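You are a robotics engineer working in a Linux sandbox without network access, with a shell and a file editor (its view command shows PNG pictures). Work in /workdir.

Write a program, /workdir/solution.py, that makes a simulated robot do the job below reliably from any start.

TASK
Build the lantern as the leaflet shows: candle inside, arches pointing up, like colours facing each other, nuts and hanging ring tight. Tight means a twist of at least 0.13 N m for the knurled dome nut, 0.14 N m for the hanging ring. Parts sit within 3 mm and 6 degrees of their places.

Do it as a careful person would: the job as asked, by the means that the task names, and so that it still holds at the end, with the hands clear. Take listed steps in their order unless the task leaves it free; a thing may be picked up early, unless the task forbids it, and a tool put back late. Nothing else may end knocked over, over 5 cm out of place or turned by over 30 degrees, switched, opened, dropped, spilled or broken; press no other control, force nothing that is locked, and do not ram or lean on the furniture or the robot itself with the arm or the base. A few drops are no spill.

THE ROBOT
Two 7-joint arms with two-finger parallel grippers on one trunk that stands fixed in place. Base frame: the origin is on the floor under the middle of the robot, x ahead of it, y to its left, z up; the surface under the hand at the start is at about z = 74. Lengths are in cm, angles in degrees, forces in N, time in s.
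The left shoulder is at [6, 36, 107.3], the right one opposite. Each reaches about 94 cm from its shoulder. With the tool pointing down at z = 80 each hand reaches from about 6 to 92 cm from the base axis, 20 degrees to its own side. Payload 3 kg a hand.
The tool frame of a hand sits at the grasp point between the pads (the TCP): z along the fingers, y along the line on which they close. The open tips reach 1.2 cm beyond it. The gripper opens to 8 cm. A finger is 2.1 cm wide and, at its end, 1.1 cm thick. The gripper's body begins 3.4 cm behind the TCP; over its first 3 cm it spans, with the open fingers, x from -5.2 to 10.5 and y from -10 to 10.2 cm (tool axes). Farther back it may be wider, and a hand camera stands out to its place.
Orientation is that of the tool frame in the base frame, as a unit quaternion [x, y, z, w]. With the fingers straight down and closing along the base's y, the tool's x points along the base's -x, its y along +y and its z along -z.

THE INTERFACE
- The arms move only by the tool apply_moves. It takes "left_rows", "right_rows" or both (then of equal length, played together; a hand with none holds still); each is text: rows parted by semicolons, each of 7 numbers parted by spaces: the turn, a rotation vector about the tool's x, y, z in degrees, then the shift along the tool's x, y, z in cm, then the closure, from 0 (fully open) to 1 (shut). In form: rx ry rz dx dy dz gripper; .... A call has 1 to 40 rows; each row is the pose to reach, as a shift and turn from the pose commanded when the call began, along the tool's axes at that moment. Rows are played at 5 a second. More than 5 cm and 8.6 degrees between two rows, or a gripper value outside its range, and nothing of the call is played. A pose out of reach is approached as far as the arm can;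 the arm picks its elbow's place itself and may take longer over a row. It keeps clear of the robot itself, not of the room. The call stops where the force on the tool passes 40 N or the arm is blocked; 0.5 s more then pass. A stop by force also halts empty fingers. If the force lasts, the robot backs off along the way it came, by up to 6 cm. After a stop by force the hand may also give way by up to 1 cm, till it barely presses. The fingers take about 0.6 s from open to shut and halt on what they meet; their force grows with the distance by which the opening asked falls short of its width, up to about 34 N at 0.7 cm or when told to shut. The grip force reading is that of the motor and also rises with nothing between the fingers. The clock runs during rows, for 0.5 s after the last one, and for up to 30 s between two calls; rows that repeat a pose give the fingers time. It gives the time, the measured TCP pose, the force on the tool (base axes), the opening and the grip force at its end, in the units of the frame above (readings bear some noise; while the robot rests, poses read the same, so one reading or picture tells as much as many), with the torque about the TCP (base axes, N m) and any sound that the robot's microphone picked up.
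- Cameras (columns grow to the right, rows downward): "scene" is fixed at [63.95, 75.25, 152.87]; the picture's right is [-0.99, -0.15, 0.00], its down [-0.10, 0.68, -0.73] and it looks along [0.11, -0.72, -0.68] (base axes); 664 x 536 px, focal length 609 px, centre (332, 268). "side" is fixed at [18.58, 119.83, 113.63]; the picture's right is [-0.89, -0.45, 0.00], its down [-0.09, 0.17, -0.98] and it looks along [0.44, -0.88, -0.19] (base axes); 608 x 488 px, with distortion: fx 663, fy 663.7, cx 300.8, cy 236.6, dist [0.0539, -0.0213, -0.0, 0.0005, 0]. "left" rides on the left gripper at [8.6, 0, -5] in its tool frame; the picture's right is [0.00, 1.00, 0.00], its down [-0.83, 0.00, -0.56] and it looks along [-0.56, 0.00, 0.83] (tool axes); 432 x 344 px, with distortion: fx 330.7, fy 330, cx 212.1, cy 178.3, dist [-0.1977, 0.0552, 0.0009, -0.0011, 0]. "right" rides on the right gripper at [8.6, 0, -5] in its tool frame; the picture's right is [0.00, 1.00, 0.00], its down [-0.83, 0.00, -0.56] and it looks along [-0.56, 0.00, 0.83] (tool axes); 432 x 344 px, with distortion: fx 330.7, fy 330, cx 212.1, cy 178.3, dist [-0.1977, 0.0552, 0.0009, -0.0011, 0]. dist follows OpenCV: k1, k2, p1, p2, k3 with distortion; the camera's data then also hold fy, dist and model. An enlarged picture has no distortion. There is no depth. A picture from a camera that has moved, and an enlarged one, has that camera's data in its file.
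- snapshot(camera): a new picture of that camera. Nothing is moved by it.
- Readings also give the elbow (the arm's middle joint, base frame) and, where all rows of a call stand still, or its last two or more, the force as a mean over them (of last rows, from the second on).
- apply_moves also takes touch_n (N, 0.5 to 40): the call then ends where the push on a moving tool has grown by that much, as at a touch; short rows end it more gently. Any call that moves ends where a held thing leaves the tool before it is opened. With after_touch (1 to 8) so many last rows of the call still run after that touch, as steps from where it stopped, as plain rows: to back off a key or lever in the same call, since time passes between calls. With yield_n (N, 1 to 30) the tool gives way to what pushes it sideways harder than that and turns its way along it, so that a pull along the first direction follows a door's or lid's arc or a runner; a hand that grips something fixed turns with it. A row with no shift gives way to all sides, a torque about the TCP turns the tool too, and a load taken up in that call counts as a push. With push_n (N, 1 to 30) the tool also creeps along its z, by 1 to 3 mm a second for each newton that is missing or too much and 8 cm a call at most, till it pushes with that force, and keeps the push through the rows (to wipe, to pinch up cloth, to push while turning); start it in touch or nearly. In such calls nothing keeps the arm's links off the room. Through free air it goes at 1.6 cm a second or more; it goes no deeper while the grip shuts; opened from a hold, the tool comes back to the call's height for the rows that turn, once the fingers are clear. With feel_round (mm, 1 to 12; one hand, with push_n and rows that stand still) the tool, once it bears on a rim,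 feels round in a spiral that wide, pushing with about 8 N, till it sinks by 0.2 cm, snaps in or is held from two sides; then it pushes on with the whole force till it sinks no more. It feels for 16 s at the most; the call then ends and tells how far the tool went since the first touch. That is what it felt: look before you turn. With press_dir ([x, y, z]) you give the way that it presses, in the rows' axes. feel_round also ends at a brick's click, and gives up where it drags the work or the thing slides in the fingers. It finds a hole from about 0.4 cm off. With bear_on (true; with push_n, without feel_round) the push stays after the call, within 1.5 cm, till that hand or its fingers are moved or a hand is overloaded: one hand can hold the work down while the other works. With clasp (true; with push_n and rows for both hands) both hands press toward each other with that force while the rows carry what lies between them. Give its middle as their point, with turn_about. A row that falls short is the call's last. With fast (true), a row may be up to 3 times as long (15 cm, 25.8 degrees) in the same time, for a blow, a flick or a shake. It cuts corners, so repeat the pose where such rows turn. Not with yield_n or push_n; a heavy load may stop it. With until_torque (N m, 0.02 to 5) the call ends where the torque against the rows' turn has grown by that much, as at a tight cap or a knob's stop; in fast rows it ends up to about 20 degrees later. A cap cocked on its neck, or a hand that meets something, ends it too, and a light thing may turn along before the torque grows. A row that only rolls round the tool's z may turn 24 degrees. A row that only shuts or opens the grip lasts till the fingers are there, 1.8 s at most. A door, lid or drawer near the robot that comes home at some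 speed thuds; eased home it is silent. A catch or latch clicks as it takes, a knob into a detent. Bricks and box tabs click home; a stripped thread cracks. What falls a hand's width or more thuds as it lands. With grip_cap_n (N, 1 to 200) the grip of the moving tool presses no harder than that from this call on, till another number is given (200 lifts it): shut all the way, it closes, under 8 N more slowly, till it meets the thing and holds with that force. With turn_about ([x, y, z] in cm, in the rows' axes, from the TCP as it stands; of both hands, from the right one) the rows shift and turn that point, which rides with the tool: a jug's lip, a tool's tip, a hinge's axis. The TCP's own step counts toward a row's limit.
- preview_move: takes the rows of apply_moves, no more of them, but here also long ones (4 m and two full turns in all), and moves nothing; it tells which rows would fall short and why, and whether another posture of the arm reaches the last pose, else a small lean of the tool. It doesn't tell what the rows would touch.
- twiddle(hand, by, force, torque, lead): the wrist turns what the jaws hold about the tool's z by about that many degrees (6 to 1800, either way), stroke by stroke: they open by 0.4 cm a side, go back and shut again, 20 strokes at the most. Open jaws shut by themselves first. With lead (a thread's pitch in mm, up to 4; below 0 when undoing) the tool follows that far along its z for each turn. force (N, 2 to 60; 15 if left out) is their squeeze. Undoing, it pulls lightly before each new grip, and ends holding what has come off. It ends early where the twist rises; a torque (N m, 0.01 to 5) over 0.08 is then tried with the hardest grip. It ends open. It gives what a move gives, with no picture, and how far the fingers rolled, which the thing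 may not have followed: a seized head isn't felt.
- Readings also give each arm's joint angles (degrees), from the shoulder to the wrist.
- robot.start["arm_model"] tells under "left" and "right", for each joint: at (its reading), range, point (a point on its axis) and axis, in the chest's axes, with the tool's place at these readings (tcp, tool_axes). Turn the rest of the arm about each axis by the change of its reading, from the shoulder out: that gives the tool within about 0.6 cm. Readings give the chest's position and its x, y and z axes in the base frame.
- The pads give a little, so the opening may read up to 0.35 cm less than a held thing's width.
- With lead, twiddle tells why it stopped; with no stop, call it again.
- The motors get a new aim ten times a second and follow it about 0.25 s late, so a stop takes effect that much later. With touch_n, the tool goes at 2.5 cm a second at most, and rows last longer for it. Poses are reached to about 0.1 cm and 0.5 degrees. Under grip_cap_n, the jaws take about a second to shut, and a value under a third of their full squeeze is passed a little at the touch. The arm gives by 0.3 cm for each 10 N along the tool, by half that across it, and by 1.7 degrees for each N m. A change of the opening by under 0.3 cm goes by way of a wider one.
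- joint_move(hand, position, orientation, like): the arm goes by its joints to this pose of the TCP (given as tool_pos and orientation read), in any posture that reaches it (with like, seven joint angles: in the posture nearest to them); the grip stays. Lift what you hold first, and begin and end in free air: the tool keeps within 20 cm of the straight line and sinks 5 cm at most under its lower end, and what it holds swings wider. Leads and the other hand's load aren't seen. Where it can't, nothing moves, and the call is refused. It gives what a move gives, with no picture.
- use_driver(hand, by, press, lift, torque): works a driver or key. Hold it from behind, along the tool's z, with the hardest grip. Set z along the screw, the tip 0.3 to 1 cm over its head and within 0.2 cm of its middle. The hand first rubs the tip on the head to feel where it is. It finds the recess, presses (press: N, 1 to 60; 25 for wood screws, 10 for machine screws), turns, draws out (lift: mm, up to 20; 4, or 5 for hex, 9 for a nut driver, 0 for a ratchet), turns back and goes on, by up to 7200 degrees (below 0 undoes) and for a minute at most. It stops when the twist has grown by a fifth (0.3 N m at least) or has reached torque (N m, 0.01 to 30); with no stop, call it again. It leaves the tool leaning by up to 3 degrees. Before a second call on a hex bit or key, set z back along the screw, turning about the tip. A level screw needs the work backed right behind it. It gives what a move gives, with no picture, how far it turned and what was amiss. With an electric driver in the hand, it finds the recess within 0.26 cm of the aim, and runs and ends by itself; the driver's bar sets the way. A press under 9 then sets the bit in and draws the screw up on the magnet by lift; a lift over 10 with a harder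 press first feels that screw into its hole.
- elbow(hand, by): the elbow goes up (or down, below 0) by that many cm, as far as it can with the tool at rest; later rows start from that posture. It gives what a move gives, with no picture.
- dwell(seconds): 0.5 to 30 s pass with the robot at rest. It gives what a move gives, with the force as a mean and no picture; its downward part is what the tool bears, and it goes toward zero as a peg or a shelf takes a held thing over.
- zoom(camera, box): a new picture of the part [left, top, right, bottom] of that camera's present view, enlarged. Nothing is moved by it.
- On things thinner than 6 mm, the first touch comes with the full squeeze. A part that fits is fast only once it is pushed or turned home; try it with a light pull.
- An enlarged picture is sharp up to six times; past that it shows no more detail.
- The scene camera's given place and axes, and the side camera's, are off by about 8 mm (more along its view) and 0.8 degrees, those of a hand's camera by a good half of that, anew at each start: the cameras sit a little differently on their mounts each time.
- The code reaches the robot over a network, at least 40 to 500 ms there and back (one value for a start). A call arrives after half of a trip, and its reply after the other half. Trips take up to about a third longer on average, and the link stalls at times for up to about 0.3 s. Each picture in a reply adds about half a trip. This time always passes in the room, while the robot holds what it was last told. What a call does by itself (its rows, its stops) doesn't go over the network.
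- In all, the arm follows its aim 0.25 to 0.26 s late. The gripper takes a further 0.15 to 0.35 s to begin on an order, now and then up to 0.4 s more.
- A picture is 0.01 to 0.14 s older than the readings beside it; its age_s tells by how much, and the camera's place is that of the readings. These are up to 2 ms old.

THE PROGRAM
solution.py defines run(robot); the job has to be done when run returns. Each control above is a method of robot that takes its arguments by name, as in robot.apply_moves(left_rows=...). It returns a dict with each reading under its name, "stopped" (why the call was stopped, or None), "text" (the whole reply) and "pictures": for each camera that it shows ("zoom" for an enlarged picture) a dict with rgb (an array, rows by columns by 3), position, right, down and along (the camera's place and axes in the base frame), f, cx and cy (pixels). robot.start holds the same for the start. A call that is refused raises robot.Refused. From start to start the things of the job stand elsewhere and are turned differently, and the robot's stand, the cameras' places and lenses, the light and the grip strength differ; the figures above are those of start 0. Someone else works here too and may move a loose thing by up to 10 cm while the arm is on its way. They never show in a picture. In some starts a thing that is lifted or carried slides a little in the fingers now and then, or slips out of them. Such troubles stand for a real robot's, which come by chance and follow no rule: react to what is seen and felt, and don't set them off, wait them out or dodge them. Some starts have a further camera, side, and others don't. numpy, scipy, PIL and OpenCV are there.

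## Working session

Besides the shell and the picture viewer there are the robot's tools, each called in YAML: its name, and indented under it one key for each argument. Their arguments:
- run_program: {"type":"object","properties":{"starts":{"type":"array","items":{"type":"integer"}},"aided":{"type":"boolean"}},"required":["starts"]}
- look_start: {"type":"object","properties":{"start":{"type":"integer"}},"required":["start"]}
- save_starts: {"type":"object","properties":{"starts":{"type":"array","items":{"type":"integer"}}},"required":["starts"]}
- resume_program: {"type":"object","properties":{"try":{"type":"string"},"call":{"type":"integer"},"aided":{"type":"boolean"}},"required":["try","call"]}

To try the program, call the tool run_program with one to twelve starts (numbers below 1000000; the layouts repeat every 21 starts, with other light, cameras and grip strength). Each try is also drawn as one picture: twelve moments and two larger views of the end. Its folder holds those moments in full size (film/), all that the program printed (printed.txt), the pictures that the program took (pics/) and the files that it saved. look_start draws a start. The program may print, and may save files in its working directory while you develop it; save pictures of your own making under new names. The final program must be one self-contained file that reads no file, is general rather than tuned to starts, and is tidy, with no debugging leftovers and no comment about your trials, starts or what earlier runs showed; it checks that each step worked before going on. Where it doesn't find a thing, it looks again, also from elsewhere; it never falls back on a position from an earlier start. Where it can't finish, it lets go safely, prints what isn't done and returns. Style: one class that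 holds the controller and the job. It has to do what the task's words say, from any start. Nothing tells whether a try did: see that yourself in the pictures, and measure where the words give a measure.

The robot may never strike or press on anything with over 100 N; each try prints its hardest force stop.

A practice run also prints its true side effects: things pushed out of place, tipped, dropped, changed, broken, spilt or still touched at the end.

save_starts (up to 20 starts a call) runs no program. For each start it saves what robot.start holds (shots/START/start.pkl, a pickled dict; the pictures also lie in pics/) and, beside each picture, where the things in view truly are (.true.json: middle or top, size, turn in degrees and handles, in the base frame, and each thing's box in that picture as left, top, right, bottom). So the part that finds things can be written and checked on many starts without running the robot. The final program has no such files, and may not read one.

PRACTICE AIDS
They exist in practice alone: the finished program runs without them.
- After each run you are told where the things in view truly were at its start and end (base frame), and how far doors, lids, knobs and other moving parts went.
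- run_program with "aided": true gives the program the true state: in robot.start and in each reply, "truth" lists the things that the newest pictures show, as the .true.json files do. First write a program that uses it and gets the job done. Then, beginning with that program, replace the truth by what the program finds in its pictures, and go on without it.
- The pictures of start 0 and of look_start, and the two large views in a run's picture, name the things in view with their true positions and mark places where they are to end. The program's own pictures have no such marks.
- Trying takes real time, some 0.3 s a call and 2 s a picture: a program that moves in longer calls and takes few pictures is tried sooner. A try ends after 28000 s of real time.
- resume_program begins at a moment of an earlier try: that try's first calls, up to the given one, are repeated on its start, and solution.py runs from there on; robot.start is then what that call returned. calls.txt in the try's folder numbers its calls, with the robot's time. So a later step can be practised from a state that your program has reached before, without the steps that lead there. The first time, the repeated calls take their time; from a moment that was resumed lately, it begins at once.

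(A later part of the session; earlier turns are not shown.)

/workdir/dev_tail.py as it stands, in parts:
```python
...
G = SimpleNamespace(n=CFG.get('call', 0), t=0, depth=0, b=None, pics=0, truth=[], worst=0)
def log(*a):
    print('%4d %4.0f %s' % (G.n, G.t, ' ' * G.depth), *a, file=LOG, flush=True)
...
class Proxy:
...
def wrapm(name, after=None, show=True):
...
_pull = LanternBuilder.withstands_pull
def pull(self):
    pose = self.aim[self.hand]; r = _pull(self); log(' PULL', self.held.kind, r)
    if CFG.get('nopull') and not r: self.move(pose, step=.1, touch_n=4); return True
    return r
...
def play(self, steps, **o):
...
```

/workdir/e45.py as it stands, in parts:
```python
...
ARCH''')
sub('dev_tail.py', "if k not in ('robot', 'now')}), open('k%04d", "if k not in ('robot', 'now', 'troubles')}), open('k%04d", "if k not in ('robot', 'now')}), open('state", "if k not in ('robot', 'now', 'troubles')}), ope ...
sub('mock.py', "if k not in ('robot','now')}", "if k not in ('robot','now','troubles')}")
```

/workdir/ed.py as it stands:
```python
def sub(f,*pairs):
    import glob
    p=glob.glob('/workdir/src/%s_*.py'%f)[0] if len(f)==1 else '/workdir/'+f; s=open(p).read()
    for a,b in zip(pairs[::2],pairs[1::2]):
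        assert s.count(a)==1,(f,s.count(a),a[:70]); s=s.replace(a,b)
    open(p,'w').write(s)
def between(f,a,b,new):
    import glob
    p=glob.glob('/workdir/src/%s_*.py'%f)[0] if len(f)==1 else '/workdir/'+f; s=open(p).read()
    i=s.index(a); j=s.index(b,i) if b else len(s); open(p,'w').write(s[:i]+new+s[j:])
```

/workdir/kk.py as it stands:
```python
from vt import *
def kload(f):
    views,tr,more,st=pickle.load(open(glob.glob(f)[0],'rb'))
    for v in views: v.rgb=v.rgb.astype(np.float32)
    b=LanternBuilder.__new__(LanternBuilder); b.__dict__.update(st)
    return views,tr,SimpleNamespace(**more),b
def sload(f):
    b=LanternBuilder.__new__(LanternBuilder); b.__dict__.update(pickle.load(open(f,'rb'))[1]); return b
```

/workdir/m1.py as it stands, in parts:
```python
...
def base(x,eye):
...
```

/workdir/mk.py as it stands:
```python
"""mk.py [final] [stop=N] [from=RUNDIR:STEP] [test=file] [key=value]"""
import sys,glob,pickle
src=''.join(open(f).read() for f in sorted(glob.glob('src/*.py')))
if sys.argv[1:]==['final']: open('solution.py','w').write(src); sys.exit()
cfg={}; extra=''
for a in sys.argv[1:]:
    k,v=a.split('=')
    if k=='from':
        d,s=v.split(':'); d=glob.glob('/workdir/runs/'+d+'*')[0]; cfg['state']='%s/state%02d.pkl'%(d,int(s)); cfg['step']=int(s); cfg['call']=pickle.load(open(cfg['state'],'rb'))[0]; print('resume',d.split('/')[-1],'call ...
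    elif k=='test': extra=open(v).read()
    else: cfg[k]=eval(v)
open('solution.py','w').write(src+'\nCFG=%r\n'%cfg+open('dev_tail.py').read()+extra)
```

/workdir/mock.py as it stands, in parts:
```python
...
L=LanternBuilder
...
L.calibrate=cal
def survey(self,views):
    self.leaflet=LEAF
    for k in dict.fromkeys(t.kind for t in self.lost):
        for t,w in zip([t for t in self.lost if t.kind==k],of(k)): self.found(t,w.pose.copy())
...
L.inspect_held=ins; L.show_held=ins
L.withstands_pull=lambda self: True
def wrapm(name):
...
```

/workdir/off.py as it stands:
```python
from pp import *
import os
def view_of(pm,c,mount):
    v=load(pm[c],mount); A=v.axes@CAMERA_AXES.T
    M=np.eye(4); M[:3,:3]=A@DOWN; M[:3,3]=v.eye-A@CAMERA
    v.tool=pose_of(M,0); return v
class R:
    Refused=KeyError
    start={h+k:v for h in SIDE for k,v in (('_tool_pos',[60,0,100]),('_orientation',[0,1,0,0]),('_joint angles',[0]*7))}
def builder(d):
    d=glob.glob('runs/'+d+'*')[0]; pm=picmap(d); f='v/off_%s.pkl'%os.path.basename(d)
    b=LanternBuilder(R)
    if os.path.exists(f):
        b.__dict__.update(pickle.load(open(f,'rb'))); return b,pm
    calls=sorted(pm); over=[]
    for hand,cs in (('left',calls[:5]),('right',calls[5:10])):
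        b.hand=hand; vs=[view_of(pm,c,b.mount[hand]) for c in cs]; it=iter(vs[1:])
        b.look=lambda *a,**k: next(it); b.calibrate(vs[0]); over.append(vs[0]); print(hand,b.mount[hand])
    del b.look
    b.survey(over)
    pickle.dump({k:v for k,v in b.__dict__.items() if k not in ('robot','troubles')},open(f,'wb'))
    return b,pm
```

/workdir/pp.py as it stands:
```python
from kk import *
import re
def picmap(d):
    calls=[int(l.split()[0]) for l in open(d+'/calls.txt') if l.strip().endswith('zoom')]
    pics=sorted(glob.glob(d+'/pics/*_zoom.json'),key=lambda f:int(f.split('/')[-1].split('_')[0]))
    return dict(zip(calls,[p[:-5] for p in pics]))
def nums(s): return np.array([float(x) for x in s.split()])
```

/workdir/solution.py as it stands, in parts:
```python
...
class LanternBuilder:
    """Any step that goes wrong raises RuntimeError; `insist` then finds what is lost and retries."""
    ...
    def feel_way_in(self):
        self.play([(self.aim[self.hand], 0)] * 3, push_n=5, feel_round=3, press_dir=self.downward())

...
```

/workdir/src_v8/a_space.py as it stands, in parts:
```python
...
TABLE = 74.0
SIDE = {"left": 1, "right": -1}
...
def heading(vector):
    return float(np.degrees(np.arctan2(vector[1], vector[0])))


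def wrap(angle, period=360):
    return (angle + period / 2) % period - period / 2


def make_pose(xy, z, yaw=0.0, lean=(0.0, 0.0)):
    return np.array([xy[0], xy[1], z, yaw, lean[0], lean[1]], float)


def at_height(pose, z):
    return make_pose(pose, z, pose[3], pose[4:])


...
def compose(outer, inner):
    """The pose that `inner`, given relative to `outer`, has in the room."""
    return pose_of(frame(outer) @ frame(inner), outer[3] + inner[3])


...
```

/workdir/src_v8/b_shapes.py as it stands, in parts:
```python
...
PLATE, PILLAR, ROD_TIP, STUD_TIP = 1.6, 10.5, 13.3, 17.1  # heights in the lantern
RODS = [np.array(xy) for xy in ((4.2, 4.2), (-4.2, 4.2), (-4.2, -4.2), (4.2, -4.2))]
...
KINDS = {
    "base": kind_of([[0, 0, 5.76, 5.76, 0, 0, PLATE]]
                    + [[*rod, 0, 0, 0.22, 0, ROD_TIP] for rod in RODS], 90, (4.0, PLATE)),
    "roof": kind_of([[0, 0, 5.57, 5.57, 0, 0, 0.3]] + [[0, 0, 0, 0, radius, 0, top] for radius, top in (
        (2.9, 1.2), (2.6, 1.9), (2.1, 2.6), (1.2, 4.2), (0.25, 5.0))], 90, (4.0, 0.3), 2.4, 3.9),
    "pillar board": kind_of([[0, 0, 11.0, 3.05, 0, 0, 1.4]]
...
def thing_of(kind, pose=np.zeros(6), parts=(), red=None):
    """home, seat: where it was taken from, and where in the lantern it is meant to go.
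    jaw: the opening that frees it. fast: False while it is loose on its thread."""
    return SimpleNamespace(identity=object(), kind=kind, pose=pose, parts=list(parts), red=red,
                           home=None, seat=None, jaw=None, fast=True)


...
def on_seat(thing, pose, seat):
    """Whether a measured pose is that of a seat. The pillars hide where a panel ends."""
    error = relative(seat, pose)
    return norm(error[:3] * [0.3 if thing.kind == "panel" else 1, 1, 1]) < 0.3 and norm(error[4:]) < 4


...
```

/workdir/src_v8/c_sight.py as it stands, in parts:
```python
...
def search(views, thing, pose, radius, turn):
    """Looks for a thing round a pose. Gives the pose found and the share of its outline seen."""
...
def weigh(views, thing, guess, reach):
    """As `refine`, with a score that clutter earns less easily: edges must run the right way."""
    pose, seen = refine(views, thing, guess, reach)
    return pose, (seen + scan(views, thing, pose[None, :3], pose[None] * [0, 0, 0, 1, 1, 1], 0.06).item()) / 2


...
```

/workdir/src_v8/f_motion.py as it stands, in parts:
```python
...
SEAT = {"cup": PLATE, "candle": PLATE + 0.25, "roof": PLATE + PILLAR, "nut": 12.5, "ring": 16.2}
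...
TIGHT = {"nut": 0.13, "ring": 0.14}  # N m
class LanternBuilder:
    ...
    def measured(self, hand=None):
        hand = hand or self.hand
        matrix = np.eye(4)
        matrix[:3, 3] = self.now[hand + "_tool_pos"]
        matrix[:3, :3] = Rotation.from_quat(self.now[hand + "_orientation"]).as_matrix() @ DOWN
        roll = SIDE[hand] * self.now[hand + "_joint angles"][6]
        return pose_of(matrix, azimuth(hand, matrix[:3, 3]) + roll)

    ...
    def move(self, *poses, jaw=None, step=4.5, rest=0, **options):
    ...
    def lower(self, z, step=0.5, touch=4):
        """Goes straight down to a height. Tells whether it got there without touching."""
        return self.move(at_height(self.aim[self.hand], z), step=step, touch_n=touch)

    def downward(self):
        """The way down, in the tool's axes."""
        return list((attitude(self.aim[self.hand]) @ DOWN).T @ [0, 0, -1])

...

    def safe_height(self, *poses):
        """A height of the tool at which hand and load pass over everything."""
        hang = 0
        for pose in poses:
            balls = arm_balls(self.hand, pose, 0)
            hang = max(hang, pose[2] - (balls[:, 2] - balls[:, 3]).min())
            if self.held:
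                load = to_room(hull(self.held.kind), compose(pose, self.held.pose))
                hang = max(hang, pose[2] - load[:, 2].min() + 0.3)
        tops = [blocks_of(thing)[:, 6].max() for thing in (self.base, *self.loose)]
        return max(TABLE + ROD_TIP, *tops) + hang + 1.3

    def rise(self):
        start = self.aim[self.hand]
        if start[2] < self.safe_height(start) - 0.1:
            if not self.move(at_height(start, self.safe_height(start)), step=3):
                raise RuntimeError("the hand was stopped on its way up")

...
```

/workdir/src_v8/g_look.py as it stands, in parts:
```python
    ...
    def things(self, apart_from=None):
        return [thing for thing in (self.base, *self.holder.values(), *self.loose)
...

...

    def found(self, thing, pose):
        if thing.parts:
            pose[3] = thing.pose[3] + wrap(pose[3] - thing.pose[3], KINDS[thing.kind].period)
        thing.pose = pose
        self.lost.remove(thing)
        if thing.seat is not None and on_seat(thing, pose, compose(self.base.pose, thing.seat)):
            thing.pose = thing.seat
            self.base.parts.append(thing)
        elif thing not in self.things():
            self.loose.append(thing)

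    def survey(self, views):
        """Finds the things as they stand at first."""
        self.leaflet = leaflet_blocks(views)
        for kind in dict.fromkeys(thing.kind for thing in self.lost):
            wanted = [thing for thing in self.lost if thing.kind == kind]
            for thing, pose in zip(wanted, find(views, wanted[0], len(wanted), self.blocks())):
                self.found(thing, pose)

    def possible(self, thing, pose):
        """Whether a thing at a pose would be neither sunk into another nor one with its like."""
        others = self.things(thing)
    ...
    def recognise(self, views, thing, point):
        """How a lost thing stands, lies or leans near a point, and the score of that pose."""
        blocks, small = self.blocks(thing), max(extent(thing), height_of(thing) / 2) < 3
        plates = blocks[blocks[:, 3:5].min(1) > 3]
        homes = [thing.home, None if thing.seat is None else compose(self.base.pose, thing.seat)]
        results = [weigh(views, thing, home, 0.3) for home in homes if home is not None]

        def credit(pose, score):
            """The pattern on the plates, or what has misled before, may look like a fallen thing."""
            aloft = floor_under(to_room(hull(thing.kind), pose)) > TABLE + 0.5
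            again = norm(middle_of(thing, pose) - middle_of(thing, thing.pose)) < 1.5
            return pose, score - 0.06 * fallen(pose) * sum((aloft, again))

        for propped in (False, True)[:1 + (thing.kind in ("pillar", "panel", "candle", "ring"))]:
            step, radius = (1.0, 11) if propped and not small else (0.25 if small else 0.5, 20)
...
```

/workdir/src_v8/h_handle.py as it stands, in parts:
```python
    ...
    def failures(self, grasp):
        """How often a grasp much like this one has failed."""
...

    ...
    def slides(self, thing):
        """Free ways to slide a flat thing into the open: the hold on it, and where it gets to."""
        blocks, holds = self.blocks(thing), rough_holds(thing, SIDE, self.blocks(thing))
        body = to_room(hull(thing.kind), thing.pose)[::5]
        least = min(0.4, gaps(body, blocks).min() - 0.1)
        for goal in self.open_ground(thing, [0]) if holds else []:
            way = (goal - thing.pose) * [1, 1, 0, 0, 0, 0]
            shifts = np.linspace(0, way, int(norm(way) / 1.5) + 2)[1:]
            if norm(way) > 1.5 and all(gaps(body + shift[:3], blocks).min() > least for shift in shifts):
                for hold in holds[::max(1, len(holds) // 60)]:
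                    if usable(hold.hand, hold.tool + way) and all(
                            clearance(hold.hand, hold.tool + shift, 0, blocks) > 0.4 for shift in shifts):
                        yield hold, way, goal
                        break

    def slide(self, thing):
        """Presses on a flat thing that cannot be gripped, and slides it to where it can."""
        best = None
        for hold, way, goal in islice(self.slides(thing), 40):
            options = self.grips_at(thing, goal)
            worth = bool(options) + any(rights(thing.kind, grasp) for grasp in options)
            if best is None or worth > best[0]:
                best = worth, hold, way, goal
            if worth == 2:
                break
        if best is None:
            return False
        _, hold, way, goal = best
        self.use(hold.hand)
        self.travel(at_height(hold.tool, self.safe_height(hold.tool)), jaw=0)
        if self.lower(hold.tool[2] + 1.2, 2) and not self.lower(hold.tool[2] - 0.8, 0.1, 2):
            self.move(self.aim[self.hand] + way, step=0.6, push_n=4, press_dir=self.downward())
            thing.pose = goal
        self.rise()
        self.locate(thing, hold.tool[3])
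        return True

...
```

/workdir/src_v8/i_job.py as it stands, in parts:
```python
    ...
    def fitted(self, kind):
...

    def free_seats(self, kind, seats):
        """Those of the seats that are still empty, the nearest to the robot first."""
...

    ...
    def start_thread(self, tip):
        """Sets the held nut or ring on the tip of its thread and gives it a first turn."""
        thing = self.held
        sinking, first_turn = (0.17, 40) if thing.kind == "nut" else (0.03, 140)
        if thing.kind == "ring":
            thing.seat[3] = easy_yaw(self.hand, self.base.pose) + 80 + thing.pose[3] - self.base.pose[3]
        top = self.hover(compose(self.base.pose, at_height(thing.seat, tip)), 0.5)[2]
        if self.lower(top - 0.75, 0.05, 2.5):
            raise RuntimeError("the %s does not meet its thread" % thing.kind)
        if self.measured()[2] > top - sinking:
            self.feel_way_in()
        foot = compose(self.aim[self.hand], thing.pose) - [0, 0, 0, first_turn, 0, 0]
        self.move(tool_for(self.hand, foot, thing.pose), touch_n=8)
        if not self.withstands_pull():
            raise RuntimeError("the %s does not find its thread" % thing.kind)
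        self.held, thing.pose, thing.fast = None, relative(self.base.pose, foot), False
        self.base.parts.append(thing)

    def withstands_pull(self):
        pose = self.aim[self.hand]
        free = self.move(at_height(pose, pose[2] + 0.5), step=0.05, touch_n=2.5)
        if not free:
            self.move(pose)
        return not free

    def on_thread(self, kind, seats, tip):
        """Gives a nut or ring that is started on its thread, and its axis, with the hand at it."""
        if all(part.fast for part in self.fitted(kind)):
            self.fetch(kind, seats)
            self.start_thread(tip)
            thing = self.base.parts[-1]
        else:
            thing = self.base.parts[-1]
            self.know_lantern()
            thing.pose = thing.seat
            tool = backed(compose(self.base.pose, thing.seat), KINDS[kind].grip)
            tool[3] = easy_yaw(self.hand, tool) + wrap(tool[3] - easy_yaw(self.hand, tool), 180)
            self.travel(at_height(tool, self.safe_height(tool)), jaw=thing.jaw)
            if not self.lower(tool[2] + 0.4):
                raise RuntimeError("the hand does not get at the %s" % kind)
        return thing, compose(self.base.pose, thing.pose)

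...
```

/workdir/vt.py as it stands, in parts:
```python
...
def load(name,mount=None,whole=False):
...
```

```bash
cd /workdir; export OMP_NUM_THREADS=1; python3 - <<'E'
from ed import *
sub('f','''    def safe_height(self, *poses):''','''    def load(self):
        """The weight that the resting hand bears."""
        self.play([(self.aim[self.hand], self.jaw[self.hand])] * 10)
        return -self.now[self.hand + "_mean force"][2]

    def safe_height(self, *poses):''')
sub('i','''        if self.lower(top - 0.75, 0.05, 2.5):''','''        own_weight = self.load()
        if self.lower(top - 0.75, 0.05, 2.5):''',
'if not self.withstands_pull():','if not self.withstands_pull(own_weight):')
between('i','    def withstands_pull','    def on_thread','''    def withstands_pull(self, own_weight):
        """Whether a light pull on the held thing is stopped, or takes the lantern's weight."""
        pose = self.aim[self.hand]
        if self.move(at_height(pose, pose[2] + 0.9), step=0.05, touch_n=2.5) and self.load() < own_weight + 1.2:
            return False
        self.move(pose, step=0.1)
        return True

''')
between('g','    def found(','    def survey','''    def found(self, thing, pose):
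        """Takes a lost thing back into account. A nut or ring may be anywhere on its thread."""
        if thing.parts:
            pose[3] = thing.pose[3] + wrap(pose[3] - thing.pose[3], KINDS[thing.kind].period)
        thing.pose = pose
        self.lost.remove(thing)
        if thing.seat is not None and any(on_seat(thing, pose, seat) for seat in self.seats_of(thing)):
            if thing.kind == "ring":
                thing.seat[3] = pose[3] - self.base.pose[3]
            thing.pose, thing.fast = thing.seat, thing.kind not in TIGHT
            self.base.parts.append(thing)
        elif thing not in self.things():
            self.loose.append(thing)

    def seats_of(self, thing):
        """The poses in which a thing may sit where it was meant to go."""
        return [compose(self.base.pose, thing.seat) + [0, 0, up, turn, 0, 0]
                for up in (0, 0.5)[:1 + (thing.kind in TIGHT)]
                for turn in range(0, 180 if thing.kind == "ring" else 1, 15)]

''')
sub('g','''        homes = [thing.home, None if thing.seat is None else compose(self.base.pose, thing.seat)]
        results = [weigh(views, thing, home, 0.3) for home in homes if home is not None]
''','''        homes = [thing.home] * (thing.home is not None) + self.seats_of(thing)
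        results = [weigh(views, thing, home, 0.3) for home in homes]
''','if thing.seat is not None and any(','if any(',
'''        return [compose(self.base.pose, thing.seat) + [0, 0, up, turn, 0, 0]
                for up in (0, 0.5)[:1 + (thing.kind in TIGHT)]
                for turn in range(0, 180 if thing.kind == "ring" else 1, 15)]
''','''        ups, turns = (0, 0.5)[:1 + (thing.kind in TIGHT)], range(0, 180 if thing.kind == "ring" else 1, 15)
        return [compose(self.base.pose, thing.seat) + [0, 0, up, turn, 0, 0]
                for up, turn in product(ups, turns) if thing.seat is not None]
''')
sub('h','''                for hold in holds[::max(1, len(holds) // 60)]:''','''                for hold in sorted(holds[::max(1, len(holds) // 60)], key=self.failures):''',
'''            self.move(self.aim[self.hand] + way, step=0.6, push_n=4, press_dir=self.downward())
            thing.pose = goal
        self.rise()
''','''            start, push = self.aim[self.hand], min(4 + 2 * self.failures(hold), 8)
            self.move(*[start] * 4, start + way, step=0.6, push_n=push, press_dir=self.downward())
            thing.pose = goal
        self.spoilt.append(hold)
        self.rise()
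''')
sub('dev_tail.py','''def pull(self):
    pose = self.aim[self.hand]; r = _pull(self); log''','''wrapm('load', lambda b, r: log(' load %.2f' % r, b.measured()), False)
def pull(self, w):
    pose = self.aim[self.hand]; r = _pull(self, w); log''')
sub('mock.py','L.withstands_pull=lambda self: True','L.withstands_pull=lambda self,w: True; L.load=lambda self: 0')
E
grep -n "fast" src/*.py
```

```text
src/b_shapes.py:41:    jaw: the opening that frees it. fast: False while it is loose on its thread."""
src/b_shapes.py:43:                           home=None, seat=None, jaw=None, fast=True)
src/g_look.py:119:            thing.pose, thing.fast = thing.seat, thing.kind not in TIGHT
src/i_job.py:149:        self.held, thing.pose, thing.fast = None, relative(self.base.pose, foot), False
src/i_job.py:162:        if all(part.fast for part in self.fitted(kind)):
src/i_job.py:181:            thing.pose, thing.fast = compose(self.base.pose, thing.seat), True
src/i_job.py:196:        nut.fast = self.tighten_nut(axis, middle, low)
src/i_job.py:230:                ring.fast = self.tighten_ring(axis, z)
src/i_job.py:232:            if ring.fast:
src/i_job.py:258:        if not thing.fast:
src/i_job.py:299:        before = sum(part.fast for part in self.base.parts)
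src/i_job.py:304:                if sum(part.fast for part in self.base.parts) == before:
```

```bash
cd /workdir; export OMP_NUM_THREADS=1; cat > t54.py <<'E'
from kk import *
for f in sorted(glob.glob('runs/0[23]*/k*huntring.pkl')+glob.glob('runs/0[23]*/k*huntnut.pkl')):
    views,tr,m,b=kload(f)
    if not b.fitted('roof'): continue
    thing=[t for t in b.lost if t.kind==m.thing.kind][0]
    if thing.seat is None:
        thing.seat=make_pose((0,0),SEAT['ring']) if thing.kind=='ring' else b.free_seats('nut',[make_pose(rod,SEAT['nut'],heading(rod)) for rod in RODS])[0]
    for v in views: v.others=b.things(thing)
    t0=time.time(); r=[weigh(views,thing,h,.3) for h in b.seats_of(thing)]
    print(f[5:],thing.kind,'best at seat %.2f'%max(x[1] for x in r),'real',m.pose[:3],'%.2f'%weigh(views,thing,m.pose,.3)[1],'%.1f s'%(time.time()-t0))
from off import *
b,pm=builder('035_start106')
calls=[c for c in sorted(pm) if 983<c<1003]; print(calls)
b.base.parts=[thing_of('roof',make_pose((0,0),SEAT['roof']))]+[thing_of('pillar',make_pose(r,PLATE)) for r in RODS]
b.base.pose=make_pose((67,13),TABLE,0); b.loose=[]
for hand in SIDE:
  vs=[view_of(pm,c,b.mount[hand]) for c in calls[:3]]
  p,s=search(vs,b.base,b.base.pose,2.4,44); print(hand,p,s)
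  b.base.pose=at_height(p,TABLE); thing=thing_of('ring'); thing.seat=make_pose((0,0),SEAT['ring'])
  for v in vs: v.whole,v.others=True,b.things(thing)
  print(max((weigh(vs,thing,h,.3) for h in b.seats_of(thing)),key=lambda r:r[1]))
E
python3 t54.py
```

```text
Traceback (most recent call last):
  File "/workdir/t54.py", line 3, in <module>
    views,tr,m,b=kload(f)
                 ~~~~~^^^
  File "/workdir/kk.py", line 3, in kload
    views,tr,more,st=pickle.load(open(glob.glob(f)[0],'rb'))
                     ~~~~~~~~~~~^^^^^^^^^^^^^^^^^^^^^^^^^^^^
EOFError: Ran out of input
```

```bash
cd /workdir; export OMP_NUM_THREADS=1; sed -i 's/^    views,tr,m,b=kload(f)$/    try: views,tr,m,b=kload(f)\n    except EOFError: continue/' t54.py; python3 t54.py
```

```text
029_start16/k0756_huntnut.pkl nut best at seat 0.00 real [ 60.43 -15.26  73.99] 0.76 0.3 s
029_start16/k0860_huntnut.pkl nut best at seat 0.00 real [64.97 26.76 73.98] 0.55 0.3 s
029_start16/k0977_huntnut.pkl nut best at seat 0.00 real [65.39 27.79 74.9 ] 0.59 0.3 s
029_start18/k0696_huntnut.pkl nut best at seat 0.23 real [63.4  -9.29 74.02] 0.77 0.5 s
030_start18/k0581_huntnut.pkl nut best at seat 0.22 real [ 64.48 -11.52  74.02] 0.77 0.6 s
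030_start18/k0938_huntring.pkl ring best at seat 0.42 real [70.01  6.74 74.03] 0.60 4.5 s
032_start13/k0652_huntnut.pkl nut best at seat 0.12 real [ 71.11 -17.37  73.99] 0.63 0.5 s
032_start2/k0710_huntnut.pkl nut best at seat 0.00 real [ 56.32 -23.59  74.01] 0.62 0.3 s
034_start0/k0920_huntnut.pkl nut best at seat 0.13 real [73.91 -8.66 74.5 ] 0.44 0.5 s
034_start0/k0927_huntnut.pkl nut best at seat 0.18 real [66.25 17.37 74.27] 0.46 0.6 s
034_start0/k0935_huntnut.pkl nut best at seat 0.00 real [ 78.16 -14.38  75.37] 0.30 0.3 s
034_start0/k0942_huntnut.pkl nut best at seat 0.19 real [72.74 -9.41 74.82] 0.58 0.6 s
034_start11/k0690_huntnut.pkl nut best at seat 0.19 real [62.96 -8.53 75.23] 0.51 0.6 s
034_start11/k0697_huntnut.pkl nut best at seat 0.20 real [81.55 -1.04 76.13] 0.39 0.5 s
034_start11/k0705_huntnut.pkl nut best at seat 0.00 real [62.13 -8.18 74.04] 0.64 0.3 s
034_start11/k0940_huntnut.pkl nut best at seat 0.18 real [70.09 -0.24 86.28] 0.53 0.5 s
034_start11/k0947_huntnut.pkl nut best at seat 0.23 real [54.17 30.25 74.65] 0.31 0.7 s
034_start11/k0955_huntnut.pkl nut best at seat 0.10 real [70.15 -0.32 86.4 ] 0.37 0.5 s
034_start11/k0962_huntnut.pkl nut best at seat 0.19 real [70.02 -0.29 86.41] 0.41 0.6 s
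034_start11/k0969_huntnut.pkl nut best at seat 0.22 real [70.55 21.9  74.78] 0.41 0.5 s
034_start11/k0976_huntnut.pkl nut best at seat 0.24 real [70.12 -0.3  86.3 ] 0.50 0.5 s
034_start11/k0983_huntnut.pkl nut best at seat 0.25 real [57.39  3.27 74.86] 0.36 0.5 s
034_start11/k0990_huntnut.pkl nut best at seat 0.00 real [69.56 -2.85 86.55] 0.28 0.3 s
034_start11/k0997_huntnut.pkl nut best at seat 0.23 real [70.14 -0.55 86.48] 0.48 0.6 s
034_start11/k1004_huntnut.pkl nut best at seat 0.29 real [69.96 -0.57 86.33] 0.41 0.7 s
034_start11/k1011_huntnut.pkl nut best at seat 0.23 real [70.1  -0.29 86.29] 0.47 0.6 s
034_start11/k1018_huntnut.pkl nut best at seat 0.20 real [54.22  3.16 74.79] 0.33 0.6 s
034_start11/k1025_huntnut.pkl nut best at seat 0.00 real [69.49 -2.66 86.43] 0.33 0.4 s
034_start11/k1032_huntnut.pkl nut best at seat 0.21 real [67.63 19.12 74.84] 0.47 0.5 s
034_start11/k1039_huntnut.pkl nut best at seat 0.24 real [70.21 -0.37 86.4 ] 0.41 0.6 s
034_start11/k1050_huntnut.pkl nut best at seat 0.24 real [70.12 -0.49 86.49] 0.41 0.5 s
034_start11/k1057_huntnut.pkl nut best at seat 0.00 real [78.17 34.91 77.86] 0.42 0.5 s
034_start11/k1064_huntnut.pkl nut best at seat 0.19 real [69.59 -1.14 87.3 ] 0.60 0.7 s
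034_start11/k1071_huntnut.pkl nut best at seat 0.17 real [69.69 -1.14 87.31] 0.64 0.6 s
034_start11/k1078_huntnut.pkl nut best at seat 0.21 real [59.96  5.13 74.9 ] 0.34 0.9 s
034_start11/k1086_huntnut.pkl nut best at seat 0.00 real [69.47 -2.63 86.42] 0.34 0.4 s
034_start11/k1093_huntnut.pkl nut best at seat 0.19 real [70.16 -0.55 86.46] 0.49 0.7 s
034_start11/k1100_huntnut.pkl nut best at seat 0.24 real [70.14 -0.45 86.47] 0.43 0.6 s
034_start11/k1107_huntnut.pkl nut best at seat 0.24 real [70.13 -0.34 86.32] 0.48 0.4 s
034_start11/k1114_huntnut.pkl nut best at seat 0.24 real [76.56 23.63 78.07] 0.35 0.7 s
034_start11/k1121_huntnut.pkl nut best at seat 0.00 real [69.42 -2.65 86.44] 0.34 0.4 s
034_start11/k1128_huntnut.pkl nut best at seat 0.22 real [70.16 -0.55 86.46] 0.46 0.6 s
034_start11/k1135_huntnut.pkl nut best at seat 0.27 real [70.14 -0.39 86.39] 0.43 0.7 s
034_start11/k1142_huntnut.pkl nut best at seat 0.23 real [70.11 -0.25 86.27] 0.50 0.4 s
034_start11/k1150_huntnut.pkl nut best at seat 0.17 real [90.43 19.07 73.9 ] 0.31 0.5 s
034_start11/k1157_huntnut.pkl nut best at seat 0.00 real [60.89 -4.91 74.93] 0.29 0.5 s
034_start11/k1164_huntnut.pkl nut best at seat 0.19 real [69.81 -1.21 87.35] 0.59 0.7 s
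034_start11/k1171_huntnut.pkl nut best at seat 0.25 real [70.24 -0.32 86.4 ] 0.41 0.7 s
034_start11/k1178_huntnut.pkl nut best at seat 0.23 real [70.11 -0.28 86.29] 0.50 0.6 s
034_start11/k1185_huntnut.pkl nut best at seat 0.21 real [59.78  5.   74.94] 0.31 0.6 s
034_start11/k1192_huntnut.pkl nut best at seat 0.00 real [ 54.27 -10.71  74.95] 0.30 0.4 s
034_start11/k1199_huntnut.pkl nut best at seat 0.20 real [70.16 -0.56 86.47] 0.47 0.5 s
034_start11/k1206_huntnut.pkl nut best at seat 0.23 real [70.17 -0.53 86.48] 0.47 0.5 s
034_start17/k1008_huntring.pkl ring best at seat 0.40 real [83.14 -2.9  75.07] 0.72 4.3 s
034_start17/k1019_huntring.pkl ring best at seat 0.21 real [83.13 -2.89 75.1 ] 0.70 4.2 s
034_start17/k1030_huntring.pkl ring best at seat 0.23 real [83.14 -2.91 75.08] 0.69 4.7 s
034_start17/k1041_huntring.pkl ring best at seat 0.23 real [83.13 -2.92 75.07] 0.72 4.5 s
034_start17/k1052_huntring.pkl ring best at seat 0.22 real [83.11 -2.86 75.03] 0.73 5.0 s
034_start17/k1067_huntring.pkl ring best at seat 0.21 real [83.1  -2.85 75.02] 0.69 5.4 s
left [ 0.25  0.01 -0.64  0.24 -0.21  0.06  0.03]
right [-0.17  0.49  0.71  0.   -0.31 -0.01  0.08]
[984, 986, 988, 991, 993, 995, 998, 1000, 1002]
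left [67.1  12.59 74.    7.06  0.    0.  ] 0.3611111111111111
(array([ 67.01,  12.54,  90.28, 149.3 ,   0.  ,   0.  ]), np.float64(0.21615711490695294))
right [67.02 13.02 74.    7.19  0.    0.  ] 0.6648148148148149
(array([66.83, 13.14, 90.67, 93.25,  0.  ,  0.  ]), np.float64(0.4555203758361863))
```

```bash
cd /workdir; export OMP_NUM_THREADS=1; cat > x_pull.py <<'E'

_run = run
def run(robot):
    if robot.start['time_s'] < 1000: return _run(robot)
    G.b = b = LanternBuilder(Proxy(robot)); G.step = 0; CFG['all'] = 1; CFG['maxt'] = 9999; del CFG['chaos']
    b.hand = [h for h in SIDE if robot.start[h + '_width'] < 1][0]; b.jaw[b.hand] = 0
    top = b.aim[b.hand][2] - 0.5
    w = b.load(); b.lower(top - 0.75, 0.05, 2.5); print('top', top, 'at', b.measured(), 'own', w)
    b.feel_way_in()
    b.move(b.aim[b.hand] - [0, 0, 0, 140, 0, 0], touch_n=8)
    print('after turn', b.load(), b.measured())
    pose = b.aim[b.hand]
    print('old test free', b.move(at_height(pose, pose[2] + 0.5), step=0.05, touch_n=2.5), b.load())
    b.move(pose, step=0.1); print('back', b.load())
    for up in (0.1, 0.2, 0.3, 0.5, 0.9):
        b.move(at_height(pose, pose[2] + up), step=0.1); print(up, b.load(), b.measured()[2])
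    b.move(pose, step=0.1)
    print('new test holds', _pull(b, w), b.load())
E
python3 mk.py stop=12 maxt=2600 test=x_pull.py "chaos={(71.8,-0.3):{('panel',1):5,('panel',4):4,('panel',7):5,('panel',10):6},(70.5,0):{('panel',1):4,('panel',4):5,('panel',7):6,('panel',10):5},(73.3,1.6):{('panel',1):5,('panel',3):5,('panel',6):4,('panel',9):5},(77.1,2.4):{('panel',1):6,('panel',4):5,('panel',7):5,('panel',10):4}}"; python3 -c "
import solution"; (python3 mock.py 3 0.3 1 | tail -2 & python3 mock.py 8 0.3 2 | tail -2; wait)
```

```text
The lantern is built.
start 3 robot s 1946 calls 752 cpu 69 in place 16 of 16 [ 67.94  -1.26 -30.  ]
The lantern is built.
start 8 robot s 2165 calls 824 cpu 129 in place 16 of 16 [66.58 -0.53 57.48]
```

run_program:
  starts: [17,13,3,8]
  aided: true

```text
start 17: the program ran to its end; ended at 2364 s after 778 calls; force stops 0; side effects: none; picture: runs/036_start17/film.png
truly, at the start (base frame, cm): lantern base middle [71.8, -0.3, 80.6], turned -100.0 degrees; grooved pillar middle [80.1, -21.7, 80.6], turned -81.0 degrees; grooved pillar middle [80.9, -26.9, 80.6], turned -81.0 degrees; grooved pillar middle [81.7, -32.0, 80.6], turned -81.0 degrees; grooved pillar middle [82.5, -37.1, 80.6], turned -81.0 degrees; red glazed panel middle [75.0, 35.2, 80.0], turned 34.0 degrees; green glazed panel middle [80.4, 27.2, 80.0], turned 34.0 degrees; red glazed panel middle [77.7, 31.2, 80.0], turned 34.0 degrees; green glazed panel middle [83.1, 23.3, 80.0], turned 34.0 degrees; candle cup middle [60.8, 4.0, 75.0], turned -110.0 degrees; candle middle [85.5, 2.1, 76.5], turned -84.0 degrees; lantern roof middle [66.3, -30.4, 76.5], turned -64.0 degrees; knurled dome nut middle [59.9, -5.1, 75.0], turned -88.0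 degrees; knurled dome nut middle [61.8, -13.2, 75.0], turned -95.0 degrees; knurled dome nut middle [68.2, -11.5, 75.0], turned -95.0 degrees; knurled dome nut middle [58.3, -12.5, 75.0], turned -89.0 degrees
truly, at the end (base frame, cm): lantern base middle [63.7, 3.5, 80.6], turned -98.0 degrees; grooved pillar middle [59.0, 0.0, 80.8], turned -99.0 degrees; grooved pillar middle [60.2, 8.3, 80.8], turned -98.0 degrees; grooved pillar middle [67.3, -1.3, 80.8], turned -99.0 degrees; grooved pillar middle [68.5, 7.0, 80.8], turned -8.0 degrees; red glazed panel middle [64.3, 7.7, 80.8], turned -8.0 degrees; green glazed panel middle [59.6, 4.2, 80.8], turned -98.0 degrees; red glazed panel middle [63.1, -0.7, 80.8], turned -8.0 degrees; green glazed panel middle [67.9, 2.8, 80.8], turned 81.0 degrees; candle cup middle [63.8, 3.6, 76.6], turned 152.0 degrees; candle middle [63.8, 3.6, 78.5], turned -137.0 degrees; lantern roof middle [66.3, -30.4, 76.5], turned -64.0 degrees; knurled dome nut middle [68.9, -40.0, 75.0], turned -112.0 degrees; knurled dome nut middle [61.0, -17.9, 75.0], turned -28.0 degrees; knurled dome nut middle [67.0, -14.0, 75.0], turned -84.0 degrees; knurled dome nut middle [58.3, -12.5, 75.0], turned -89.0 degrees
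Trouble: the panel was dropped for a test.
Trouble: the panel was dropped for a test.
Trouble: the panel rack is not where it was.
Trouble: a panel is not in its rack.
Trouble: the panel cannot be brought within easy reach.
Trouble: the panel is not where it was.
Trouble: the panel was dropped for a test.
Trouble: the panel is not where it was.
stage end t=2364 calls 778

start 13: the program ran to its end; ended at 1632 s after 684 calls; force stops 0; side effects: none; picture: runs/036_start13/film.png
truly, at the start (base frame, cm): lantern base middle [70.5, 0.0, 80.6], turned -81.0 degrees; grooved pillar middle [82.6, -19.8, 80.6], turned -85.0 degrees; grooved pillar middle [83.1, -25.0, 80.6], turned -85.0 degrees; grooved pillar middle [83.6, -30.1, 80.6], turned -85.0 degrees; grooved pillar middle [84.1, -35.3, 80.6], turned -85.0 degrees; red glazed panel middle [79.3, 38.4, 80.0], turned 25.0 degrees; green glazed panel middle [83.3, 29.7, 80.0], turned 25.0 degrees; red glazed panel middle [81.3, 34.1, 80.0], turned 25.0 degrees; green glazed panel middle [85.3, 25.3, 80.0], turned 25.0 degrees; candle cup middle [66.9, 17.5, 75.0], turned -64.0 degrees; candle middle [81.3, 0.6, 76.5], turned -120.0 degrees; lantern roof middle [67.7, -30.1, 76.5], turned -110.0 degrees; knurled dome nut middle [72.3, -17.7, 75.0], turned -129.0 degrees; knurled dome nut middle [65.0, -10.7, 75.0], turned -105.0 degrees; knurled dome nut middle [76.5, -10.3, 75.0], turned -113.0 degrees; knurled dome nut middle [60.1, -13.9, 75.0], turned -111.0 degrees
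truly, at the end (base frame, cm): lantern base middle [65.8, 1.6, 80.6], turned -81.0 degrees; grooved pillar middle [61.0, 5.1, 80.8], turned -80.0 degrees; grooved pillar middle [62.2, -3.2, 80.8], turned -81.0 degrees; grooved pillar middle [69.3, 6.4, 80.8], turned -83.0 degrees; grooved pillar middle [70.5, -1.9, 80.8], turned 9.0 degrees; red glazed panel middle [69.9, 2.2, 80.8], turned -81.0 degrees; green glazed panel middle [66.4, -2.5, 80.8], turned 9.0 degrees; red glazed panel middle [61.7, 1.0, 80.8], turned -81.0 degrees; green glazed panel middle [65.0, 5.8, 80.8], turned 9.0 degrees; candle cup middle [65.7, 1.5, 76.6], turned -85.0 degrees; candle middle [65.8, 1.6, 78.5], turned 99.0 degrees; lantern roof middle [67.7, -30.1, 76.5], turned -110.0 degrees; knurled dome nut middle [72.3, -17.7, 75.0], turned -129.0 degrees; knurled dome nut middle [67.0, -14.0, 75.0], turned -101.0 degrees; knurled dome nut middle [77.0, -12.0, 75.0], turned 121.0 degrees; knurled dome nut middle [60.1, -13.9, 75.0], turned -111.0 degrees
Trouble: the panel was dropped for a test.
Trouble: the panel is not to be found.
Trouble: the panel cannot be brought within easy reach.
Trouble: the panel was dropped for a test.
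Trouble: the panel was dropped for a test.
stage end t=1632 calls 684

start 3: the program ran to its end; ended at 2078 s after 856 calls; force stops 0; side effects: lantern panel0 was dropped, not set down; lantern panel2 was dropped, not set down; lantern panel1 was dropped, not set down; picture: runs/036_start3/film.png
truly, at the start (base frame, cm): lantern base middle [73.3, 1.6, 80.6], turned -88.0 degrees; grooved pillar middle [89.0, -20.2, 80.6], turned -125.0 degrees; grooved pillar middle [86.0, -24.5, 80.6], turned -125.0 degrees; grooved pillar middle [83.0, -28.7, 80.6], turned -125.0 degrees; grooved pillar middle [80.0, -33.0, 80.6], turned -125.0 degrees; red glazed panel middle [81.8, 34.5, 80.0], turned 6.0 degrees; green glazed panel middle [82.8, 25.0, 80.0], turned 6.0 degrees; red glazed panel middle [82.3, 29.7, 80.0], turned 6.0 degrees; green glazed panel middle [83.4, 20.2, 80.0], turned 6.0 degrees; candle cup middle [60.5, 2.0, 75.0], turned -116.0 degrees; candle middle [82.6, 10.7, 76.5], turned -107.0 degrees; lantern roof middle [62.8, -32.8, 76.5], turned -105.0 degrees; knurled dome nut middle [75.0, -12.0, 75.0], turned -102.0 degrees; knurled dome nut middle [57.1, -16.2, 75.0], turned -101.0 degrees; knurled dome nut middle [80.7, -8.4, 75.0], turned -115.0 degrees; knurled dome nut middle [68.8, -20.8, 75.0], turned -61.0 degrees
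truly, at the end (base frame, cm): lantern base middle [67.5, 0.4, 80.6], turned -103.0 degrees; grooved pillar middle [62.5, -2.8, 80.8], turned -103.0 degrees; grooved pillar middle [64.3, 5.4, 80.8], turned -103.0 degrees; grooved pillar middle [72.5, 3.5, 80.8], turned -102.0 degrees; grooved pillar middle [70.7, -4.6, 80.8], turned -103.0 degrees; red glazed panel middle [86.8, 8.6, 74.1], turned -114.0 degrees; green glazed panel middle [68.4, 4.5, 80.8], turned 167.0 degrees; red glazed panel middle [66.6, -3.7, 80.8], turned -13.0 degrees; green glazed panel middle [83.8, 19.1, 80.0], turned 8.0 degrees; candle cup middle [67.5, 0.5, 76.6], turned 141.0 degrees; candle middle [67.6, 0.3, 78.5], turned 151.0 degrees; lantern roof middle [62.8, -32.8, 76.5], turned -105.0 degrees; knurled dome nut middle [75.0, -14.1, 75.0], turned -119.0 degrees; knurled dome nut middle [57.1, -16.2, 75.0], turned -101.0 degrees; knurled dome nut middle [75.0, -19.8, 75.0], turned -140.0 degrees; knurled dome nut middle [68.8, -20.8, 75.0], turned -61.0 degrees
Trouble: the panel was dropped for a test.
Trouble: a panel is not in its rack.
Trouble: the panel was dropped for a test.
Trouble: the panel cannot be passed on.
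Trouble: the panel was dropped for a test.
Trouble: the panel slipped out of the fingers.
Trouble: the panel was dropped for a test.
Trouble: the panel slipped out of the fingers.
Trouble: the panel cannot be brought within easy reach.
Trouble: the panel cannot be brought within easy reach.
Trouble: the panel cannot be brought within easy reach.
Trouble: the panel cannot be brought within easy reach.
Trouble: the panel cannot be brought within easy reach.
Trouble: the panel cannot be brought within easy reach.
Trouble: the panel cannot be brought within easy reach.
Trouble: the panel cannot be brought within easy reach.
Trouble: the panel cannot be brought within easy reach.
Trouble: the panel cannot be brought within easy reach.
Not done: fit a green panel, fit a green panel, put the roof on, tighten a nut, tighten a nut, tighten a nut, tighten a nut, tighten the ring.

start 8: the program ran to its end; ended at 2555 s after 667 calls; force stops 0; side effects: none; picture: runs/036_start8/film.png
truly, at the start (base frame, cm): lantern base middle [77.1, 2.4, 80.6], turned -109.0 degrees; grooved pillar middle [80.9, -19.7, 80.6], turned -78.0 degrees; grooved pillar middle [81.9, -24.8, 80.6], turned -78.0 degrees; grooved pillar middle [83.0, -29.9, 80.6], turned -78.0 degrees; grooved pillar middle [84.1, -35.0, 80.6], turned -78.0 degrees; red glazed panel middle [84.8, 39.9, 80.0], turned -14.0 degrees; green glazed panel middle [82.5, 30.5, 80.0], turned -14.0 degrees; red glazed panel middle [83.7, 35.2, 80.0], turned -14.0 degrees; green glazed panel middle [81.4, 25.9, 80.0], turned -14.0 degrees; candle cup middle [62.4, 15.0, 75.0], turned -82.0 degrees; candle middle [66.2, 5.9, 76.5], turned -67.0 degrees; lantern roof middle [65.7, -32.9, 76.5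], turned -102.0 degrees; knurled dome nut middle [57.8, -11.3, 75.0], turned -126.0 degrees; knurled dome nut middle [62.0, -9.0, 75.0], turned -80.0 degrees; knurled dome nut middle [73.5, -17.1, 75.0], turned -98.0 degrees; knurled dome nut middle [68.9, -11.0, 75.0], turned -125.0 degrees
truly, at the end (base frame, cm): lantern base middle [66.4, 0.3, 80.6], turned -110.0 degrees; grooved pillar middle [61.0, -2.1, 80.8], turned -110.0 degrees; grooved pillar middle [63.9, 5.8, 80.8], turned -111.0 degrees; grooved pillar middle [68.9, -5.1, 80.8], turned -110.0 degrees; grooved pillar middle [71.8, 2.8, 80.8], turned -21.0 degrees; red glazed panel middle [84.8, 39.9, 80.0], turned -14.0 degrees; green glazed panel middle [82.5, 30.5, 80.0], turned -14.0 degrees; red glazed panel middle [80.1, 27.2, 79.8], turned -14.0 degrees; green glazed panel middle [81.3, 25.5, 80.0], turned -14.0 degrees; candle cup middle [66.4, 0.4, 76.6], turned -148.0 degrees; candle middle [66.4, 0.3, 78.5], turned -162.0 degrees; lantern roof middle [65.7, -32.9, 76.5], turned -102.0 degrees; knurled dome nut middle [69.0, -22.0, 75.0], turned -164.0 degrees; knurled dome nut middle [63.1, -20.0, 75.0], turned -74.0 degrees; knurled dome nut middle [69.0, -16.0, 75.0], turned 60.0 degrees; knurled dome nut middle [61.0, -41.9, 75.0], turned -129.0 degrees
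Trouble: the nut was not gripped.
Trouble: the panel was dropped for a test.
Trouble: the panel cannot be brought within easy reach.
Trouble: the panel cannot be brought within easy reach.
Trouble: the panel cannot be brought within easy reach.
Trouble: the panel cannot be brought within easy reach.
Trouble: the panel cannot be brought within easy reach.
Trouble: the panel cannot be brought within easy reach.
Trouble: the panel cannot be brought within easy reach.
Trouble: the panel cannot be brought within easy reach.
Trouble: the panel cannot be brought within easy reach.
Not done: fit a red panel, fit a red panel, fit a green panel, fit a green panel, put the roof on, tighten a nut, tighten a nut, tighten a nut, tighten a nut, tighten the ring.
```

resume_program:
  try: "035_start106"
  call: 965

```text
start 106: the program ran to its end; ended at 2155 s after 23 calls; force stops 0; side effects: none; picture: runs/037_start106/film.png
truly, at the start (base frame, cm): lantern base middle [77.4, 2.1, 80.6], turned -65.0 degrees; grooved pillar middle [80.9, -13.5, 80.6], turned -59.0 degrees; grooved pillar middle [83.6, -17.9, 80.6], turned -59.0 degrees; grooved pillar middle [86.3, -22.3, 80.6], turned -59.0 degrees; grooved pillar middle [89.0, -26.8, 80.6], turned -59.0 degrees; red glazed panel middle [78.8, 39.3, 80.0], turned -20.0 degrees; green glazed panel middle [75.5, 30.3, 80.0], turned -20.0 degrees; red glazed panel middle [77.1, 34.8, 80.0], turned -20.0 degrees; green glazed panel middle [73.9, 25.8, 80.0], turned -20.0 degrees; candle cup middle [63.6, 16.0, 75.0], turned -118.0 degrees; candle middle [62.6, 2.7, 76.5], turned -98.0 degrees; lantern roof middle [66.7, -29.1, 76.5], turned -89.0 degrees; knurled dome nut middle [65.2,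 -5.4, 75.0], turned -68.0 degrees; knurled dome nut middle [57.2, -8.1, 75.0], turned -75.0 degrees; knurled dome nut middle [64.3, -9.5, 75.0], turned -75.0 degrees; knurled dome nut middle [59.1, -14.3, 75.0], turned -98.0 degrees
truly, at the end (base frame, cm): lantern base middle [67.0, 1.0, 80.6], turned -54.0 degrees; grooved pillar middle [80.9, -13.5, 80.6], turned -59.0 degrees; grooved pillar middle [63.2, -13.5, 74.9], turned -56.0 degrees; grooved pillar middle [86.3, -22.3, 80.6], turned -59.0 degrees; grooved pillar middle [61.1, 2.0, 80.8], turned -51.0 degrees; red glazed panel middle [68.3, 1.9, 78.7], turned -54.0 degrees; green glazed panel middle [69.5, -2.2, 80.8], turned -144.0 degrees; red glazed panel middle [63.1, -1.7, 80.8], turned -64.0 degrees; green glazed panel middle [64.6, 4.6, 80.8], turned -144.0 degrees; candle cup middle [66.9, 0.9, 76.6], turned -116.0 degrees; candle middle [66.1, 0.3, 78.7], turned -84.0 degrees; lantern roof middle [66.7, -29.1, 76.5], turned -89.0 degrees; knurled dome nut middle [64.9, -16.1, 75.0], turned -46.0 degrees; knurled dome nut middle [61.0, -40.1, 75.0], turned -79.0 degrees; knurled dome nut middle [77.3, -27.9, 75.0], turned -131.0 degrees; knurled dome nut middle [58.9, -14.0, 75.0], turned -99.0 degrees
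top 90.18 at [63.81 -0.26 89.44 84.81 -0.03  1.22] own 0.13
after turn -0.02 [ 63.77   0.15  87.01 -54.77   0.17   1.07]
old test free True 0.14
back 0.02
0.1 0.07 87.14
0.2 0.03 87.34
0.3 -0.12 87.43
0.5 -0.03 87.56
0.9 -0.06 87.97
new test holds False 0.05
```

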